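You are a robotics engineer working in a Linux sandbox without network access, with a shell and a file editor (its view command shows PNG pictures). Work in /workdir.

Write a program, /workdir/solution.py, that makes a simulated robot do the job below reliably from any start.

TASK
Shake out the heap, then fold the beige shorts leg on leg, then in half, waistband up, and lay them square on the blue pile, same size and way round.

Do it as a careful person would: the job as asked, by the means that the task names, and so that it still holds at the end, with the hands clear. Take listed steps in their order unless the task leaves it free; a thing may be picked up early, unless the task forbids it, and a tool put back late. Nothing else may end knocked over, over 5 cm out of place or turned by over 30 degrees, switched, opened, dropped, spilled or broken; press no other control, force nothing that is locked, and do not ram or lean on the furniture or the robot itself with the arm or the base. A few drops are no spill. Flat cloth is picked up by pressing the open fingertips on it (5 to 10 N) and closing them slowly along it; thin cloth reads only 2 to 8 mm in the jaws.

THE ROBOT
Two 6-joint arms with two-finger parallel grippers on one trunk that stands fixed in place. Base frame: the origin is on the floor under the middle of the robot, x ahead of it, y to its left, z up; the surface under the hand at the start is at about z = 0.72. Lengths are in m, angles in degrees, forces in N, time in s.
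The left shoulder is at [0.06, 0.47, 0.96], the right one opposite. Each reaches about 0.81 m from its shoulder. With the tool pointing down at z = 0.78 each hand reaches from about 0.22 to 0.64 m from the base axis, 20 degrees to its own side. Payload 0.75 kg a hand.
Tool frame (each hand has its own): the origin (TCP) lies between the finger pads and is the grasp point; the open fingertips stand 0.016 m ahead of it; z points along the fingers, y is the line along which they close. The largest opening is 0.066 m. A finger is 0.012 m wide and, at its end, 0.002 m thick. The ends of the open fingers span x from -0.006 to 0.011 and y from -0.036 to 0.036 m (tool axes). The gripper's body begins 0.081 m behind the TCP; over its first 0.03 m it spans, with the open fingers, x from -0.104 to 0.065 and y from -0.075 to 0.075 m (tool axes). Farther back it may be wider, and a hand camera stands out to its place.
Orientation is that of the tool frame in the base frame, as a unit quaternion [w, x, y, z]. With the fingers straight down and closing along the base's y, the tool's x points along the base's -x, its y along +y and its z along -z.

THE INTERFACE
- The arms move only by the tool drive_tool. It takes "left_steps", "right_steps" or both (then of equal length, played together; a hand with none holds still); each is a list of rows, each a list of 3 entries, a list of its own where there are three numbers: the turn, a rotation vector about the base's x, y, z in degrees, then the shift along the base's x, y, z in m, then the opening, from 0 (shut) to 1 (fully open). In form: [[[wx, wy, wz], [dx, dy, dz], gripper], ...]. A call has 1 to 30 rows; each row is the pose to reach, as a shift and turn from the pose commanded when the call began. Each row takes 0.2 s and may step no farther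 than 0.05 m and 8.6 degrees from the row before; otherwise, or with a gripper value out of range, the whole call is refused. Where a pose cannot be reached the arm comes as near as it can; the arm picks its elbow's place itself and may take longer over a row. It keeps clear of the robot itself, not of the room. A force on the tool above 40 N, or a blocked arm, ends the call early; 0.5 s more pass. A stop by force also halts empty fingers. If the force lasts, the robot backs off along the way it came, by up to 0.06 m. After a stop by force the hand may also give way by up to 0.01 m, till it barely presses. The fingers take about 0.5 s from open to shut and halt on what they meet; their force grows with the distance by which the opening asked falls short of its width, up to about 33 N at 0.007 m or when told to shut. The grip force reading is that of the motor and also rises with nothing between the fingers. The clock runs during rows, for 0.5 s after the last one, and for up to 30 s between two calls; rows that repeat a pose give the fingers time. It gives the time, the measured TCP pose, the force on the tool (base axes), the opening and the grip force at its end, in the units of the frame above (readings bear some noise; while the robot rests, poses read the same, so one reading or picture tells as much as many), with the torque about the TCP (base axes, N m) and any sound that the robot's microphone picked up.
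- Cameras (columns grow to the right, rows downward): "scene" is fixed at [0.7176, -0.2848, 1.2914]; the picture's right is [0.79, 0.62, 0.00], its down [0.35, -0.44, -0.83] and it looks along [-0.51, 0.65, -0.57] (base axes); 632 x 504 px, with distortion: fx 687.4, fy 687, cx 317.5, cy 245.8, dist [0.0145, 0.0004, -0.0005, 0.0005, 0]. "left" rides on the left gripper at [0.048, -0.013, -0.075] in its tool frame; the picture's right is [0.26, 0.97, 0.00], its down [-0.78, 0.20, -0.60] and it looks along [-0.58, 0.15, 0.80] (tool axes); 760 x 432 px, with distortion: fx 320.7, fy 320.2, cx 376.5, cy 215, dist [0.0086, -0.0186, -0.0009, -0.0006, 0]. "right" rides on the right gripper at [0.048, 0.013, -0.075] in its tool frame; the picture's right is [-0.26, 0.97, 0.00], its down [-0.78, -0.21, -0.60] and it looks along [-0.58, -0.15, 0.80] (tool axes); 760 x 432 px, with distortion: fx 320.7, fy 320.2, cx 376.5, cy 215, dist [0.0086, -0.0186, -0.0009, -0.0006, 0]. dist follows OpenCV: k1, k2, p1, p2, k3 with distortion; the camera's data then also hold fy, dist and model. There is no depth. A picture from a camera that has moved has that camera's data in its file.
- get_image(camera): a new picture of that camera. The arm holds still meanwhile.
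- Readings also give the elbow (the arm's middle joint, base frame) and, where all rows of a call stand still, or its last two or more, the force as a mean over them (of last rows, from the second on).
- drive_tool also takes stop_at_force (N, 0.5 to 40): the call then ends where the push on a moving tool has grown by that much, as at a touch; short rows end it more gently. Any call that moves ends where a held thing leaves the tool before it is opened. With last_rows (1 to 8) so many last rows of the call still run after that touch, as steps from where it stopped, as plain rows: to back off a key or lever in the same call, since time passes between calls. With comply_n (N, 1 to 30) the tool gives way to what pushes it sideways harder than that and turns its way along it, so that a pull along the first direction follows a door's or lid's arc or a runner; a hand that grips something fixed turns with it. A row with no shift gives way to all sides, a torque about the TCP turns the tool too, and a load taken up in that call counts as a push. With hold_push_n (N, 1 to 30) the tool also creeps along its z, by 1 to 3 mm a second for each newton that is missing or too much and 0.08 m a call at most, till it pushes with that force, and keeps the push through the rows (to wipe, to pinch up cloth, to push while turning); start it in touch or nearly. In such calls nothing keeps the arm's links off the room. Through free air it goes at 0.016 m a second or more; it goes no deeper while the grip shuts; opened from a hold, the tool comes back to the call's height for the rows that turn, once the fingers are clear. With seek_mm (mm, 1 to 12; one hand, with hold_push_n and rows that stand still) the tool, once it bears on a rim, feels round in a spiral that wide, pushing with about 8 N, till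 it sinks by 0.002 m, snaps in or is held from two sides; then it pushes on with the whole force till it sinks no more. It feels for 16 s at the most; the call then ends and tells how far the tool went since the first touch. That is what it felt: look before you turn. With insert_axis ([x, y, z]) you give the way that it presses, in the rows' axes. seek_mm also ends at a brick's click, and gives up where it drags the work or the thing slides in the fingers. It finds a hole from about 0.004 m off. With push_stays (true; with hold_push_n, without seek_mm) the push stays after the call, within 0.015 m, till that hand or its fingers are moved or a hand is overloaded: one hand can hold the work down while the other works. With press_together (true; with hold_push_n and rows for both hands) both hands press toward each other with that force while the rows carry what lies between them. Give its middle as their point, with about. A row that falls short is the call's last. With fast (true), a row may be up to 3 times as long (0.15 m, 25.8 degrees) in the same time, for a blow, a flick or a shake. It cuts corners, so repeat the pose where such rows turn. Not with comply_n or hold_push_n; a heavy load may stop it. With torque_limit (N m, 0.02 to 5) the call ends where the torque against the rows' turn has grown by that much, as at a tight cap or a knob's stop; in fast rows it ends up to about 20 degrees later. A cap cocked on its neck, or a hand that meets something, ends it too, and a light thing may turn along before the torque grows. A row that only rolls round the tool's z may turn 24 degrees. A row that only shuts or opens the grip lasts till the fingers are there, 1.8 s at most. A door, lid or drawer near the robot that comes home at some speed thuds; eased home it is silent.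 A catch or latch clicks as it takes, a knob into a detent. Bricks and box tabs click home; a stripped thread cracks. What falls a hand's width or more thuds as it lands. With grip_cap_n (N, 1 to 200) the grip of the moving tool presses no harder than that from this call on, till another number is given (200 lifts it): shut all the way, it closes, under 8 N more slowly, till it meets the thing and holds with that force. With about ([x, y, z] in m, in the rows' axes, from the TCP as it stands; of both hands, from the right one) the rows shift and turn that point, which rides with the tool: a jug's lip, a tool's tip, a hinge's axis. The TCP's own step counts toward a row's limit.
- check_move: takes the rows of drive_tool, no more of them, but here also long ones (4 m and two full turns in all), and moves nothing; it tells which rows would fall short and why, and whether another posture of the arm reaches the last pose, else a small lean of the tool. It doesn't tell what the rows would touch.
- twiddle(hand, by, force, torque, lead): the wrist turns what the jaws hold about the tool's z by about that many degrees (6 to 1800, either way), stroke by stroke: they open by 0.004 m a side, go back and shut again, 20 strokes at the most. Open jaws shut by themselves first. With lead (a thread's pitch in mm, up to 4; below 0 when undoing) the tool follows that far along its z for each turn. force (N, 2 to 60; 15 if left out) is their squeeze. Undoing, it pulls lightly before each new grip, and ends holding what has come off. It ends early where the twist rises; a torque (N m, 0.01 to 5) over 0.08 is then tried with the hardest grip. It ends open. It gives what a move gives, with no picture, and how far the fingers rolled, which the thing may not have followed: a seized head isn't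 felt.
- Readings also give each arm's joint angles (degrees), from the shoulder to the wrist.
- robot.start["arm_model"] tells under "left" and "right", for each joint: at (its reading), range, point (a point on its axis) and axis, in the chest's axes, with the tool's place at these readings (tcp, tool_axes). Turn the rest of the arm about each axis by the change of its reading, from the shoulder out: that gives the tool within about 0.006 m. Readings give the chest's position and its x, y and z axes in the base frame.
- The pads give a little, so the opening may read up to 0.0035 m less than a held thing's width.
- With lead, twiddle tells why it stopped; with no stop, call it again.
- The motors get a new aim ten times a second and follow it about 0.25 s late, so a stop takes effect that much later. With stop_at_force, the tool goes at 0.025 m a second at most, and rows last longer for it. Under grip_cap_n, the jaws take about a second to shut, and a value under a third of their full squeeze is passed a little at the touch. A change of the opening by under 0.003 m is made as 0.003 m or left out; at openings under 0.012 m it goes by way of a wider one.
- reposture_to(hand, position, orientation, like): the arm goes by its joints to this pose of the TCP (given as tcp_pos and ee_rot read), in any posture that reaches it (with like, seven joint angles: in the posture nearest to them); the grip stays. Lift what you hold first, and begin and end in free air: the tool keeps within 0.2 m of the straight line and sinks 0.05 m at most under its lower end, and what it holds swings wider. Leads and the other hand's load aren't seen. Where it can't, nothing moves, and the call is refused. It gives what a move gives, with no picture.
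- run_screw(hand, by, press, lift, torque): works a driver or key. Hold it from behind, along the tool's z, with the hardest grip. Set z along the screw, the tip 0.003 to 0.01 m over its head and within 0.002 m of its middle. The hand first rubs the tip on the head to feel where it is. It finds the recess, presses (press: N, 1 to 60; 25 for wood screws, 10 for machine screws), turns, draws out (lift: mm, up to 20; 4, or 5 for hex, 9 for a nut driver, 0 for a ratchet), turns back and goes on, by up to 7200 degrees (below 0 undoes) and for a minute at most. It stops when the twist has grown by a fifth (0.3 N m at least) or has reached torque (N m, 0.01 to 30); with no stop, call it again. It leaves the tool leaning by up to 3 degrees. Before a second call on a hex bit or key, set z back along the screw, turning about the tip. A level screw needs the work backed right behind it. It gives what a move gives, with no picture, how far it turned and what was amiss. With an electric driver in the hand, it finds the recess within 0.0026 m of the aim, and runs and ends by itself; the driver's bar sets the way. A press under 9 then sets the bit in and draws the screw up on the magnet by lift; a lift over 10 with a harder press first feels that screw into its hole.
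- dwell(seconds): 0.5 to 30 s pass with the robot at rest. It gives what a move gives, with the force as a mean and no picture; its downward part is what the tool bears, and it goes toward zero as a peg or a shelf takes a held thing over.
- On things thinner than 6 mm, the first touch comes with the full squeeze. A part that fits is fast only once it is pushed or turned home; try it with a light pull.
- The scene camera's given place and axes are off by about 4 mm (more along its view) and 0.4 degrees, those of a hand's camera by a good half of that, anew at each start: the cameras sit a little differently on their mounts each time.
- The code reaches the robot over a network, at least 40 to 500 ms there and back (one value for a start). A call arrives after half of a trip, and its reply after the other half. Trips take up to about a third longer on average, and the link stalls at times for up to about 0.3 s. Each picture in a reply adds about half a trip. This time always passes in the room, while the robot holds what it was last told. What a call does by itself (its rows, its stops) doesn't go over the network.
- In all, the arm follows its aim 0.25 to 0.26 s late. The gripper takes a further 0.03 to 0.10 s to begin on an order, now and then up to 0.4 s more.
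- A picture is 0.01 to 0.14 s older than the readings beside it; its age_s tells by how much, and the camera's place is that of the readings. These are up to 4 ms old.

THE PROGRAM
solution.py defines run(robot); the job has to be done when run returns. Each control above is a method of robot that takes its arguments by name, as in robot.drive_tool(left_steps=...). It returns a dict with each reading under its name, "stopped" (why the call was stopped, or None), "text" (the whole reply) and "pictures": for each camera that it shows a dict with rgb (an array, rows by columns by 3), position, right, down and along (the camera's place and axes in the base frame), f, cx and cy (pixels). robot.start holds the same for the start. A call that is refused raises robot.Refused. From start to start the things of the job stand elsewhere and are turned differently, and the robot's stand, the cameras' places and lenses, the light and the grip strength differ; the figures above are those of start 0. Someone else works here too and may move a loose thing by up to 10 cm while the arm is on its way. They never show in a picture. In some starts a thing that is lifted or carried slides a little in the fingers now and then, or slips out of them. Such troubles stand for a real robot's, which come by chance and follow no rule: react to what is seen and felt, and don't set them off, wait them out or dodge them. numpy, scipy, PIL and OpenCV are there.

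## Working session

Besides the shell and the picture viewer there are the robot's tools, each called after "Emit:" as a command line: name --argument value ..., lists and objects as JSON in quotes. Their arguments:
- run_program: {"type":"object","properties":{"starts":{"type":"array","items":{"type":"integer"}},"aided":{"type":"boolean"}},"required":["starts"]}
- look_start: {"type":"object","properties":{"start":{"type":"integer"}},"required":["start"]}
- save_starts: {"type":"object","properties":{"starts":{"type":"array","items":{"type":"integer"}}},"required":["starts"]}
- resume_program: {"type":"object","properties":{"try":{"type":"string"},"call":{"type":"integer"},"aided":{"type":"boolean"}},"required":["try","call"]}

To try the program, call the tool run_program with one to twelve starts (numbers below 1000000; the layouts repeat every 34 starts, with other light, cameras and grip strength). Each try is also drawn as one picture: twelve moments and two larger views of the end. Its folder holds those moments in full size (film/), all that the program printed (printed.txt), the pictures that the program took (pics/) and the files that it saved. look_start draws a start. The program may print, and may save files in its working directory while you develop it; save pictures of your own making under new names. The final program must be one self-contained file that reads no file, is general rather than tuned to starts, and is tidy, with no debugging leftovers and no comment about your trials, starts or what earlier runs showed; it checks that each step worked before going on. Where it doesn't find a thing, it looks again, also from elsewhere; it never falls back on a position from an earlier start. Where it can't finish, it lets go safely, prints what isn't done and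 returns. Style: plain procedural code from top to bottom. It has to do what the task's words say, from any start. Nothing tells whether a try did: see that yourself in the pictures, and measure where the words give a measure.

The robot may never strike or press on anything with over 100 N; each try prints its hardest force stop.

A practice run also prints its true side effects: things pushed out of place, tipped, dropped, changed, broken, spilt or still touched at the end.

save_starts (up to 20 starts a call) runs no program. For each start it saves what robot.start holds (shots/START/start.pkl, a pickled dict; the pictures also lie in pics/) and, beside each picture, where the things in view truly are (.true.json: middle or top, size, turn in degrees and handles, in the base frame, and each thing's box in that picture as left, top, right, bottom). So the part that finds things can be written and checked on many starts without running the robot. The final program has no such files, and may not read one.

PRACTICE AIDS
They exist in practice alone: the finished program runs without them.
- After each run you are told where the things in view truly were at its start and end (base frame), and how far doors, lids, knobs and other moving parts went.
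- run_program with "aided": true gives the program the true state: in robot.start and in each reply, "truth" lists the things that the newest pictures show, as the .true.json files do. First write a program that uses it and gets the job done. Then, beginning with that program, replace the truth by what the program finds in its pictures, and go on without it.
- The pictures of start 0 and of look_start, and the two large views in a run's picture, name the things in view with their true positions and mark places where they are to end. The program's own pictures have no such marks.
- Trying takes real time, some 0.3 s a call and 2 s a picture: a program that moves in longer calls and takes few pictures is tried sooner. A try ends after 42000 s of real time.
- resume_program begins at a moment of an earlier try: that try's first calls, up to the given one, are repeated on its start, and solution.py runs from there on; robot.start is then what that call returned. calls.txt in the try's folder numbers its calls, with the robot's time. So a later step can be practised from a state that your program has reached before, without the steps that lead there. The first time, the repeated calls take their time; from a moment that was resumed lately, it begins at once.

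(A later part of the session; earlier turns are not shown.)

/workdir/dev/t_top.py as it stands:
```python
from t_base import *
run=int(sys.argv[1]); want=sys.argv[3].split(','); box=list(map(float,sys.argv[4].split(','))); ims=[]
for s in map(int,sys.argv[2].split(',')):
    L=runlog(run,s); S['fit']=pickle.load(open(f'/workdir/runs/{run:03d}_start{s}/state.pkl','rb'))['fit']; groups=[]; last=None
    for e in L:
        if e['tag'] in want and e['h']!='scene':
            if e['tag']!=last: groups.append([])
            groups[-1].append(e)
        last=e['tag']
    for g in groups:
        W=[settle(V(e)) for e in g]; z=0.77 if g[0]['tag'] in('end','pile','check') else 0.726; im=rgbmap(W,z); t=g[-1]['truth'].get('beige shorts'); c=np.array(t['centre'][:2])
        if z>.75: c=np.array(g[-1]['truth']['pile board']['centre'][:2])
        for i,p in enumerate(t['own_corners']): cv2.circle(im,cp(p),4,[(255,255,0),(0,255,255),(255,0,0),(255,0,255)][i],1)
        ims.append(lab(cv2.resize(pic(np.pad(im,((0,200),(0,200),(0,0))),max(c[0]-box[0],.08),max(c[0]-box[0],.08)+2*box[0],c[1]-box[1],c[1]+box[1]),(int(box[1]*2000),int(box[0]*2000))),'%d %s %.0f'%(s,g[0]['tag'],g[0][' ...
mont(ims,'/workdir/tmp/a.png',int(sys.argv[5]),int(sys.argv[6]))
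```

View /workdir/tmp/a.png

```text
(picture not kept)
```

```bash
cd /workdir/dev; python3 t_top.py 18 0,1,14,10,3 flat 0.33,0.42 5 370; diff <(sed -n '/^def take_second_corner/,/^def shake_out/p' d_job_018.py) <(sed -n '/^def take_second_corner/,/^def shake_out/p' d_job_019.py); sed -n '/^def carry_between/,/^def put_down/p' d_job_018.py; diff a_arm_018.py a_arm.py
```

```text
3,8c3,9
<     goal = np.array([max(0.33, S['near'] + 0.14), np.clip(S['room'][0] + 0.08, 0.025, 0.06)])
<     ahead, aside = towards(DRAG), towards(DRAG + VEER)
<     base = goal + [0.09, -0.016]
<     for twist in TWISTS:
<         move({'left': [dangle(S['left'][0][:2], S['left'][0][2] + 0.1, inverse('left', *S['left'][:2])[0][5] * -1, 0.05),
<                        dangle(base - 0.1 * ahead, 1.41, twist, 0.08)], 'right': [way(), rest_way('right')]})
---
>     goal = np.array([max(0.33, S['near'] + 0.14), np.clip(S['room'][0] + 0.11, 0.05, 0.08)])
>     curve = (((-0.033, 0.295), 1.37, 0.1), ((-0.043, 0.32), 1.26, 0.08), ((0.06, 0.04), 1.09, 0.07),
>              ((0.1, -0.072), 1.02, 0.06), ((0.2, -0.077), 0.95, 0.05), ((0.275, -0.07), 0.875, 0.04), ((0.285, 0.03), 0.87, 0.05))
>     for wrist in WRISTS:
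>         here, twist = S['left'][0], -inverse('left', *S['left'][:2])[0][5]
>         move({'left': [dangle(here[:2], here[2] + 0.1, (twist, 0), 0.05), dangle(goal + [0.055, 0.05], 1.41, wrist, 0.08)],
>               'right': [way(), rest_way('right')]})
12,17c13,14
<         move({'left': [dangle(base - 0.36 * ahead, 1.37, twist, 0.1), dangle(base - 0.39 * ahead, 1.26, twist, 0.08),
<                        dangle(base - 0.09 * ahead, 1.09, twist, 0.07), dangle(base + 0.03 * ahead, 1.02, twist, 0.06),
<                        dangle(base + 0.03 * ahead + 0.1 * aside, 0.95, twist, 0.05),
<                        dangle(base + 0.03 * ahead + 0.18 * aside, 0.87, twist, 0.04)]})
<         held, views = fingertip('left'), []
<         S['hints'], S['middle'] = [held[:2]], base - 0.1 * ahead
---
>         move({'left': [dangle(goal + offset, z, wrist, step) for offset, z, step in curve]})
>         S['hints'], S['middle'], views = [fingertip('left')[:2]], goal + [0.1, 0.08], []
20,21c17,18
<         tag('fan')  # DEV
<         for aim, height in ((goal - [0.01, 0.05], 0.4), (goal + [0.04, -0.12], 0.45)):
---
>         for aim, height in ((goal - [0.01, 0.075], 0.4), (goal + [0.04, -0.145], 0.45)):
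>             tag('fan')  # DEV
24,39c21,23
<             if cloth is None:
<                 continue
<             found = []
<             for corner in find_corners(cloth, bare):
<                 span, to_hand = np.linalg.norm(at(corner['point'], TABLE) - held), unit(held[:2] - corner['point'])
<                 corner['edges'].sort(key=lambda edge: -edge @ to_hand)
<                 if 0.27 < span < 0.37 and corner['edges'][0] @ to_hand > 0.5:
<                     found.append(corner)
<             found = dev_corner(sorted(found, key=roundness), (2, 3), find_corners(cloth, bare), held)  # DEV
<             if found:
<                 corner = min(found, key=roundness)
<                 waist, seam = corner['edges']
<                 outward = unit(waist * (seam @ waist) - seam)
<                 if pinch({'right': edge_bite('right', corner['point'] + (INSET + corner['blunt']) * waist, outward,
<                                              [heading(waist)], leeway=40)}, cloth):
<                     S['facing'] = {'left': 270, 'right': 90}
---
>             for corner in far_corners(cloth, bare, goal)[:1] if cloth is not None else ():
>                 if pinch({'right': corner_bite('right', corner, leans=range(24, 46, 4))}, cloth, opening=0.72):
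>                     S['facing'] = {'left': -90, 'right': 90}
48c32
<     """Shakes the shorts by their waistband and flings them out; gives the waistband's ends and how open they lie."""
---
>     """Flings the shorts out by their waistband; gives where they lie, the waistband's ends and how open they are."""
50,58c34,37
<     far = min(0.66, SHOULDER['right'][0] + np.sqrt(FARTHEST ** 2 - (y - WAIST_SPAN / 2 - SHOULDER['right'][1]) ** 2))
<     if not (carry_between(WAIST_SPAN - 0.03, [([0.36, y, 1.0], 0, 0, 0.06, 21)])
<             and carry_between(WAIST_SPAN, [([far - FLING, y, 1.29], 0, 0, 0.08, 42)]) and shake(HANDS, 3)):
<         return None
<     snap('scene', 'spread')  # DEV
<     laid = carry_between(WAIST_SPAN, [([far, y, 1.2], 0, 0, SPEED, 66), ([far + 0.025, y, 1.1], 0, 0, 0.1, 60),
<                                       ([far - 0.055, y, 0.97], 0, 0, 0.05, 48), ([0.42, y, 0.83], 0, 0, 0.048, 21),
<                                       ([x + 0.03, y, 0.77], 0, 0, 0.04, 0), ([x, y, TABLE + 0.012], 0, 0, 0.03, 0)])
<     S['hints'], S['middle'] = [fingertip(h)[:2] + [-0.03, 0.018 * SIDE[h]] for h in HANDS], np.array([x + 0.1, y])
---
>     laid = (carry_between(WAIST_SPAN - 0.05, [([0.36, y, 1.0], 0, 0, 0.06, 30)])
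>             and fling(WAIST_SPAN, np.array([x, y, 0]), 0,
>                       [(0.13, 0.86, 0.07, 27), (0.03, 0.77, 0.045, 0), (0, TABLE + 0.012, 0.03, 0)]))
>     S['hints'], S['middle'] = [fingertip(h)[:2] + [-0.03, INSET * SIDE[h]] for h in HANDS], np.array([x + 0.1, y])
67d45
<     across, down = unit(left - right), towards(heading(left - right) - 90)
69,70c47,48
<     covered = 1 - bare[polygon_mask([(left + right) / 2 + a * down + b * across for a, b in shape])].mean()
<     note('flat', left, right, float(covered)); truth('flat')  # DEV
---
>     covered = 1 - bare[polygon_mask(within(np.r_[(left + right) / 2, heading(left - right) - 90], shape))].mean()
>     note('flat', left, right, float(np.linalg.norm(left - right)), float(covered)); truth('flat')  # DEV
72,125d49
< 
< 
< def waist_bites(left, right):
<     across = unit(left - right)
<     return {h: edge_bite(h, end - SIDE[h] * across * INSET, towards(heading(across) + 90), [heading(-SIDE[h] * across)])
<             for h, end in zip(HANDS, (left, right))}
< 
< 
< def peek(lean_to):
<     """Tips the left hand about its fingertips so that its camera looks down past what it holds."""
<     tip, tool = S['left'][0] + GRIP_DEPTH * S['left'][1].apply(UP), orient(lean_to + 180, 55, lean_to)
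<     move({'left': [way(tip - GRIP_DEPTH * tool.apply(UP), tool, rows=3)]}, hold=1)
<     return picture('left')
< 
< 
< def pinch_doubled(cloth, left, right, outward):
<     """Both hands take the doubled waistband, whose ends lie about at left and right; gives their distance."""
<     across = towards(heading(outward) + 90) * np.sign(towards(heading(outward) + 90) @ (left - right))
<     bites, places = {}, []
<     for h, end, inset, leans in (('left', left, INSET, range(20, 33, 4)), ('right', right, STACK_INSET, range(28, 46, 4))):
<         end = edge_point(cloth, end - 0.03 * SIDE[h] * across, outward)
<         end = edge_point(cloth, end - 0.02 * outward, SIDE[h] * across, 0.006)
<         places.append(edge_point(cloth, end - inset * SIDE[h] * across, outward))
<         bites[h] = edge_bite(h, places[-1], outward, [heading(across)], STACK_BITE, leeway=10, leans=leans)
<     note('doubled', *places)  # DEV
<     if not pinch(bites, cloth):
<         return None
<     span = np.linalg.norm(fingertip('left') - fingertip('right'))
<     carry_between(span, [(at(np.mean(places, 0) - 0.1 * outward, 0.93), 0, 0, 0.05, 33)])
<     tag('stack')  # DEV
<     kind = sample(top_view(peek(-90 - 20 * np.sign(outward[0])), TABLE), np.linspace(*places, 30) - 0.015 * outward)
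<     note('left behind', (kind == TAN).mean(), (kind == GREEN).mean())  # DEV
<     if not dev_stack():  # DEV
<         carry_between(span, [(at(np.mean(places, 0) - STACK_BITE * outward, TABLE + 0.025), heading(across) - 90, 0, 0.04, 33)])
<         release(HANDS, outward, 0.006)
<         return None
<     return span
< 
< 
< def put_down():
<     """Lays whatever the hands still hold on the middle of the table, and lets go."""
<     x, y = max(0.36, S['near'] + 0.17), np.clip(S['room'][0] + 0.2, 0.0, 0.12)
<     if holds(HANDS):
<         span = np.linalg.norm(fingertip('left') - fingertip('right'))
<         carry_between(span, [([x + 0.1, y + 0.05, 1.1], 0, 0, 0.07, 45), ([x - 0.03, y + 0.05, TABLE + 0.03], 0, 0, 0.05, 33)])
<     else:
<         for h in HANDS:
<             if holds([h]):
<                 tips = [x, y + 0.1 * SIDE[h], 1.15], [x, y - 0.1 * SIDE[h], 0.95], [x + 0.02, y + 0.05 * SIDE[h], TABLE + 0.06]
<                 move({h: [carry(h, tip, -90 * SIDE[h], 0.07) for tip in tips], OTHER[h]: [rest_way(OTHER[h])] * 3})
<     held = [h for h in HANDS if holds([h])]
<     if held:
<         S['hints'], S['middle'] = [fingertip(h)[:2] for h in held], np.array([x + 0.04, y + 0.05])
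<         release(held)
def carry_between(span, stations):
    """Carries an edge between the hands; a station is its middle, its yaw and tilt, the row length and the lean."""
    ways = {h: [] for h in HANDS}
    for middle, yaw, tilt, step, lean in stations:
        half = Rot.from_euler('ZX', [yaw, tilt], degrees=True).apply([0, span / 2, 0])
        for h in HANDS:
            ways[h].append(carry(h, middle + SIDE[h] * half, yaw + S['facing'][h], step, lean))
    move(ways)
    return holds(HANDS)


# ---------------------------------------------------------------- the job

def take_first_corner():
    """The left hand pinches the corner of the heap that looks most like one of the waistband's."""
    for attempt in range(4):
        tag('heap')  # DEV
        cloth, bare = find_cloth(look({'left': S['middle']}, 0.42 + 0.04 * attempt, (0, SWING), ['right']))
        if cloth is None:
            continue
        S['middle'] = cells_of(cloth).mean(0)
        corners = sorted(find_corners(cloth, bare), key=lambda corner: roundness(corner) + 60 * min(
            [np.linalg.norm(corner['point'] - hint) for hint in S['hints']], default=0))
        corners = dev_corner(corners, (3,) if not S['hints'] else (2, 3))  # DEV
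        for corner in corners[:2]:
            inward = unit(sum(corner['edges']))
            place = corner['point'] + inward * (0.018 + corner['blunt'])
            bite, opening = [place, place + 0.003 * inward, pinch_tool('left', [place], [heading(inward)], 50)], 0.72
            if FIRST == 'edge':
                edge = corner['edges'][0]
                bite, opening = edge_bite('left', corner['point'] + (0.015 + corner['blunt']) * edge, towards(heading(edge) - 90),
                                          [heading(edge)], 0.032), 1
            if bite[2] is not None:
                if pinch({'left': bite}, cloth, opening=opening):
                    return True
                break
    return False


def take_second_corner():
    """Shakes the shorts from the left hand, lays them out in a curve, and pinches the waistband's far corner."""
    goal = np.array([max(0.33, S['near'] + 0.14), np.clip(S['room'][0] + 0.08, 0.025, 0.06)])
    ahead, aside = towards(DRAG), towards(DRAG + VEER)
    base = goal + [0.09, -0.016]
    for twist in TWISTS:
        move({'left': [dangle(S['left'][0][:2], S['left'][0][2] + 0.1, inverse('left', *S['left'][:2])[0][5] * -1, 0.05),
                       dangle(base - 0.1 * ahead, 1.41, twist, 0.08)], 'right': [way(), rest_way('right')]})
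        if not shake(['left'], 2):
            return False
        dev_hang()  # DEV
        move({'left': [dangle(base - 0.36 * ahead, 1.37, twist, 0.1), dangle(base - 0.39 * ahead, 1.26, twist, 0.08),
                       dangle(base - 0.09 * ahead, 1.09, twist, 0.07), dangle(base + 0.03 * ahead, 1.02, twist, 0.06),
                       dangle(base + 0.03 * ahead + 0.1 * aside, 0.95, twist, 0.05),
                       dangle(base + 0.03 * ahead + 0.18 * aside, 0.87, twist, 0.04)]})
        held, views = fingertip('left'), []
        S['hints'], S['middle'] = [held[:2]], base - 0.1 * ahead
        if not holds(['left']):
            return False
        tag('fan')  # DEV
        for aim, height in ((goal - [0.01, 0.05], 0.4), (goal + [0.04, -0.12], 0.45)):
            views += look({'right': aim}, height)
            cloth, bare = find_cloth(views)
            if cloth is None:
                continue
            found = []
            for corner in find_corners(cloth, bare):
                span, to_hand = np.linalg.norm(at(corner['point'], TABLE) - held), unit(held[:2] - corner['point'])
                corner['edges'].sort(key=lambda edge: -edge @ to_hand)
                if 0.27 < span < 0.37 and corner['edges'][0] @ to_hand > 0.5:
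                    found.append(corner)
            found = dev_corner(sorted(found, key=roundness), (2, 3), find_corners(cloth, bare), held)  # DEV
            if found:
                corner = min(found, key=roundness)
                waist, seam = corner['edges']
                outward = unit(waist * (seam @ waist) - seam)
                if pinch({'right': edge_bite('right', corner['point'] + (INSET + corner['blunt']) * waist, outward,
                                             [heading(waist)], leeway=40)}, cloth):
                    S['facing'] = {'left': 270, 'right': 90}
                    return holds(HANDS)
                views = []
        tag('x')  # DEV
        move({'right': [rest_way('right')]})
    return False


def lay_flat():
    """Shakes the shorts by their waistband and flings them out; gives the waistband's ends and how open they lie."""
    x, y = max(0.31, S['near'] + 0.08), np.clip(S['room'][0] + 0.27, 0.04, 0.2)
    far = min(0.66, SHOULDER['right'][0] + np.sqrt(FARTHEST ** 2 - (y - WAIST_SPAN / 2 - SHOULDER['right'][1]) ** 2))
    if not (carry_between(WAIST_SPAN - 0.03, [([0.36, y, 1.0], 0, 0, 0.06, 21)])
            and carry_between(WAIST_SPAN, [([far - FLING, y, 1.29], 0, 0, 0.08, 42)]) and shake(HANDS, 3)):
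        return None
    snap('scene', 'spread')  # DEV
    laid = carry_between(WAIST_SPAN, [([far, y, 1.2], 0, 0, SPEED, 66), ([far + 0.025, y, 1.1], 0, 0, 0.1, 60),
                                      ([far - 0.055, y, 0.97], 0, 0, 0.05, 48), ([0.42, y, 0.83], 0, 0, 0.048, 21),
                                      ([x + 0.03, y, 0.77], 0, 0, 0.04, 0), ([x, y, TABLE + 0.012], 0, 0, 0.03, 0)])
    S['hints'], S['middle'] = [fingertip(h)[:2] + [-0.03, 0.018 * SIDE[h]] for h in HANDS], np.array([x + 0.1, y])
    if not laid:
        return None
    release(HANDS, np.array([-0.9, 0.0]))
    tag('flat')  # DEV
    cloth, bare = find_cloth(look({'left': [x + 0.12, y + 0.16], 'right': [x + 0.12, y - 0.16]}, 0.52))
    if cloth is None:
        return None
    left, right = S['hints'] = waist_ends(cloth, *S['hints'])
    across, down = unit(left - right), towards(heading(left - right) - 90)
    shape = [(0.0, 0.18), (0.2, 0.24), (0.4, 0.24), (0.4, -0.24), (0.2, -0.24), (0.0, -0.18)]
    covered = 1 - bare[polygon_mask([(left + right) / 2 + a * down + b * across for a, b in shape])].mean()
    note('flat', left, right, float(covered)); truth('flat')  # DEV
    return cloth, left, right, covered


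def waist_bites(left, right):
    across = unit(left - right)
    return {h: edge_bite(h, end - SIDE[h] * across * INSET, towards(heading(across) + 90), [heading(-SIDE[h] * across)])
            for h, end in zip(HANDS, (left, right))}


def peek(lean_to):
    """Tips the left hand about its fingertips so that its camera looks down past what it holds."""
    tip, tool = S['left'][0] + GRIP_DEPTH * S['left'][1].apply(UP), orient(lean_to + 180, 55, lean_to)
    move({'left': [way(tip - GRIP_DEPTH * tool.apply(UP), tool, rows=3)]}, hold=1)
    return picture('left')


def pinch_doubled(cloth, left, right, outward):
    """Both hands take the doubled waistband, whose ends lie about at left and right; gives their distance."""
    across = towards(heading(outward) + 90) * np.sign(towards(heading(outward) + 90) @ (left - right))
    bites, places = {}, []
    for h, end, inset, leans in (('left', left, INSET, range(20, 33, 4)), ('right', right, STACK_INSET, range(28, 46, 4))):
        end = edge_point(cloth, end - 0.03 * SIDE[h] * across, outward)
        end = edge_point(cloth, end - 0.02 * outward, SIDE[h] * across, 0.006)
        places.append(edge_point(cloth, end - inset * SIDE[h] * across, outward))
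        bites[h] = edge_bite(h, places[-1], outward, [heading(across)], STACK_BITE, leeway=10, leans=leans)
    note('doubled', *places)  # DEV
    if not pinch(bites, cloth):
        return None
    span = np.linalg.norm(fingertip('left') - fingertip('right'))
    carry_between(span, [(at(np.mean(places, 0) - 0.1 * outward, 0.93), 0, 0, 0.05, 33)])
    tag('stack')  # DEV
    kind = sample(top_view(peek(-90 - 20 * np.sign(outward[0])), TABLE), np.linspace(*places, 30) - 0.015 * outward)
    note('left behind', (kind == TAN).mean(), (kind == GREEN).mean())  # DEV
    if not dev_stack():  # DEV
        carry_between(span, [(at(np.mean(places, 0) - STACK_BITE * outward, TABLE + 0.025), heading(across) - 90, 0, 0.04, 33)])
        release(HANDS, outward, 0.006)
        return None
    return span


def put_down():
5d4
< from scipy.interpolate import CubicHermiteSpline
20a20,22
> OPEN_FINGERS = (((0, 135), (280, 113), (280, 150), (135, 432), (0, 432)),
>                 ((473, 195), (488, 167), (700, 275), (760, 290), (760, 432), (524, 432)))
> SHUT_FINGERS = (((700, 432), (696, 305), (540, 246), (481, 212), (380, 146), (253, 190), (177, 172), (115, 250), (105, 432)),)
23c25
< SWING, NEAREST, FARTHEST = 40, 0.255, 0.74
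---
> SWING, NEAREST, FARTHEST = 40, 0.255, 0.695
25c27
< BITE, STACK_BITE, SIDE_BITE, SWEEP = 0.04, 0.045, 0.05, 0.025
---
> BITE, STACK_BITE, SWEEP = 0.04, 0.045, 0.025
27,28c29,32
< WAIST_SPAN, OPEN_ENOUGH = 0.335, 0.8
< TILT, SPLAY, TRAIL, LIFT, STEER = 15, 0.0, 0.18, 0.06, 0
---
> WAIST_SPAN, STROKE, TILT, DRAW_BACK, LOW = 0.35, 0.36, 13, 0.11, 0.86
> HEM_CORNER = np.array([0.21, -0.31])
> WRISTS = ((100, -30), (120, -50), (70, -10))
> TOW_GRIPS = ((112, 180), (-125, 180), (-55, -90))
54a59,68
> def within(place, points):
>     """Points given along and to the left of a place (x, y, heading), in the base frame."""
>     return place[:2] + np.asarray(points) @ np.array([towards(place[2]), towards(place[2] + 90)])
> 
> 
> def seen_from(place, points):
>     """Points of the base frame, along and to the left of a place."""
>     return (np.asarray(points) - place[:2]) @ np.array([towards(place[2]), towards(place[2] + 90)]).T
> 
> 
67a82,85
> def distance(h, p):
>     return np.linalg.norm(np.asarray(p)[:2] - SHOULDER[h][:2])
> 
> 
104,105c122,123
< def reach_pose(h, tip, yaw, least_lean=0):
<     """Pose with the fingertips at tip and the least lean; tip gives way if no lean reaches it."""
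---
> def reach_pose(h, tip, yaw, least_lean=0, swing=0):
>     """Pose with the fingertips at tip and the least lean; tip gives way, upward or inward, if no lean reaches it."""
112,113c130,131
<         for lean in range(least_lean, max(least_lean, 48 if tip[2] < 0.83 else 90) + 1, 3):
<             tool = radial(h, tip, lean, twist)
---
>         for lean in range(least_lean, max(least_lean, int(np.interp(tip[2], (0.755, 0.85), (48, 90)))) + 1, 3):
>             tool = orient(azimuth(h, tip) + twist, lean, azimuth(h, tip) + swing)
117c135,136
<         tip[:2] -= 0.008 * towards(azimuth(h, tip)) * np.sign(np.linalg.norm(tip[:2] - SHOULDER[h][:2]) - 0.4)
---
>         outward = towards(azimuth(h, tip)) * np.sign(distance(h, tip) - 0.4)
>         tip += 0.008 * (UP if tip[2] < 0.8 and distance(h, tip) > 0.4 else at(-outward, 0))
```

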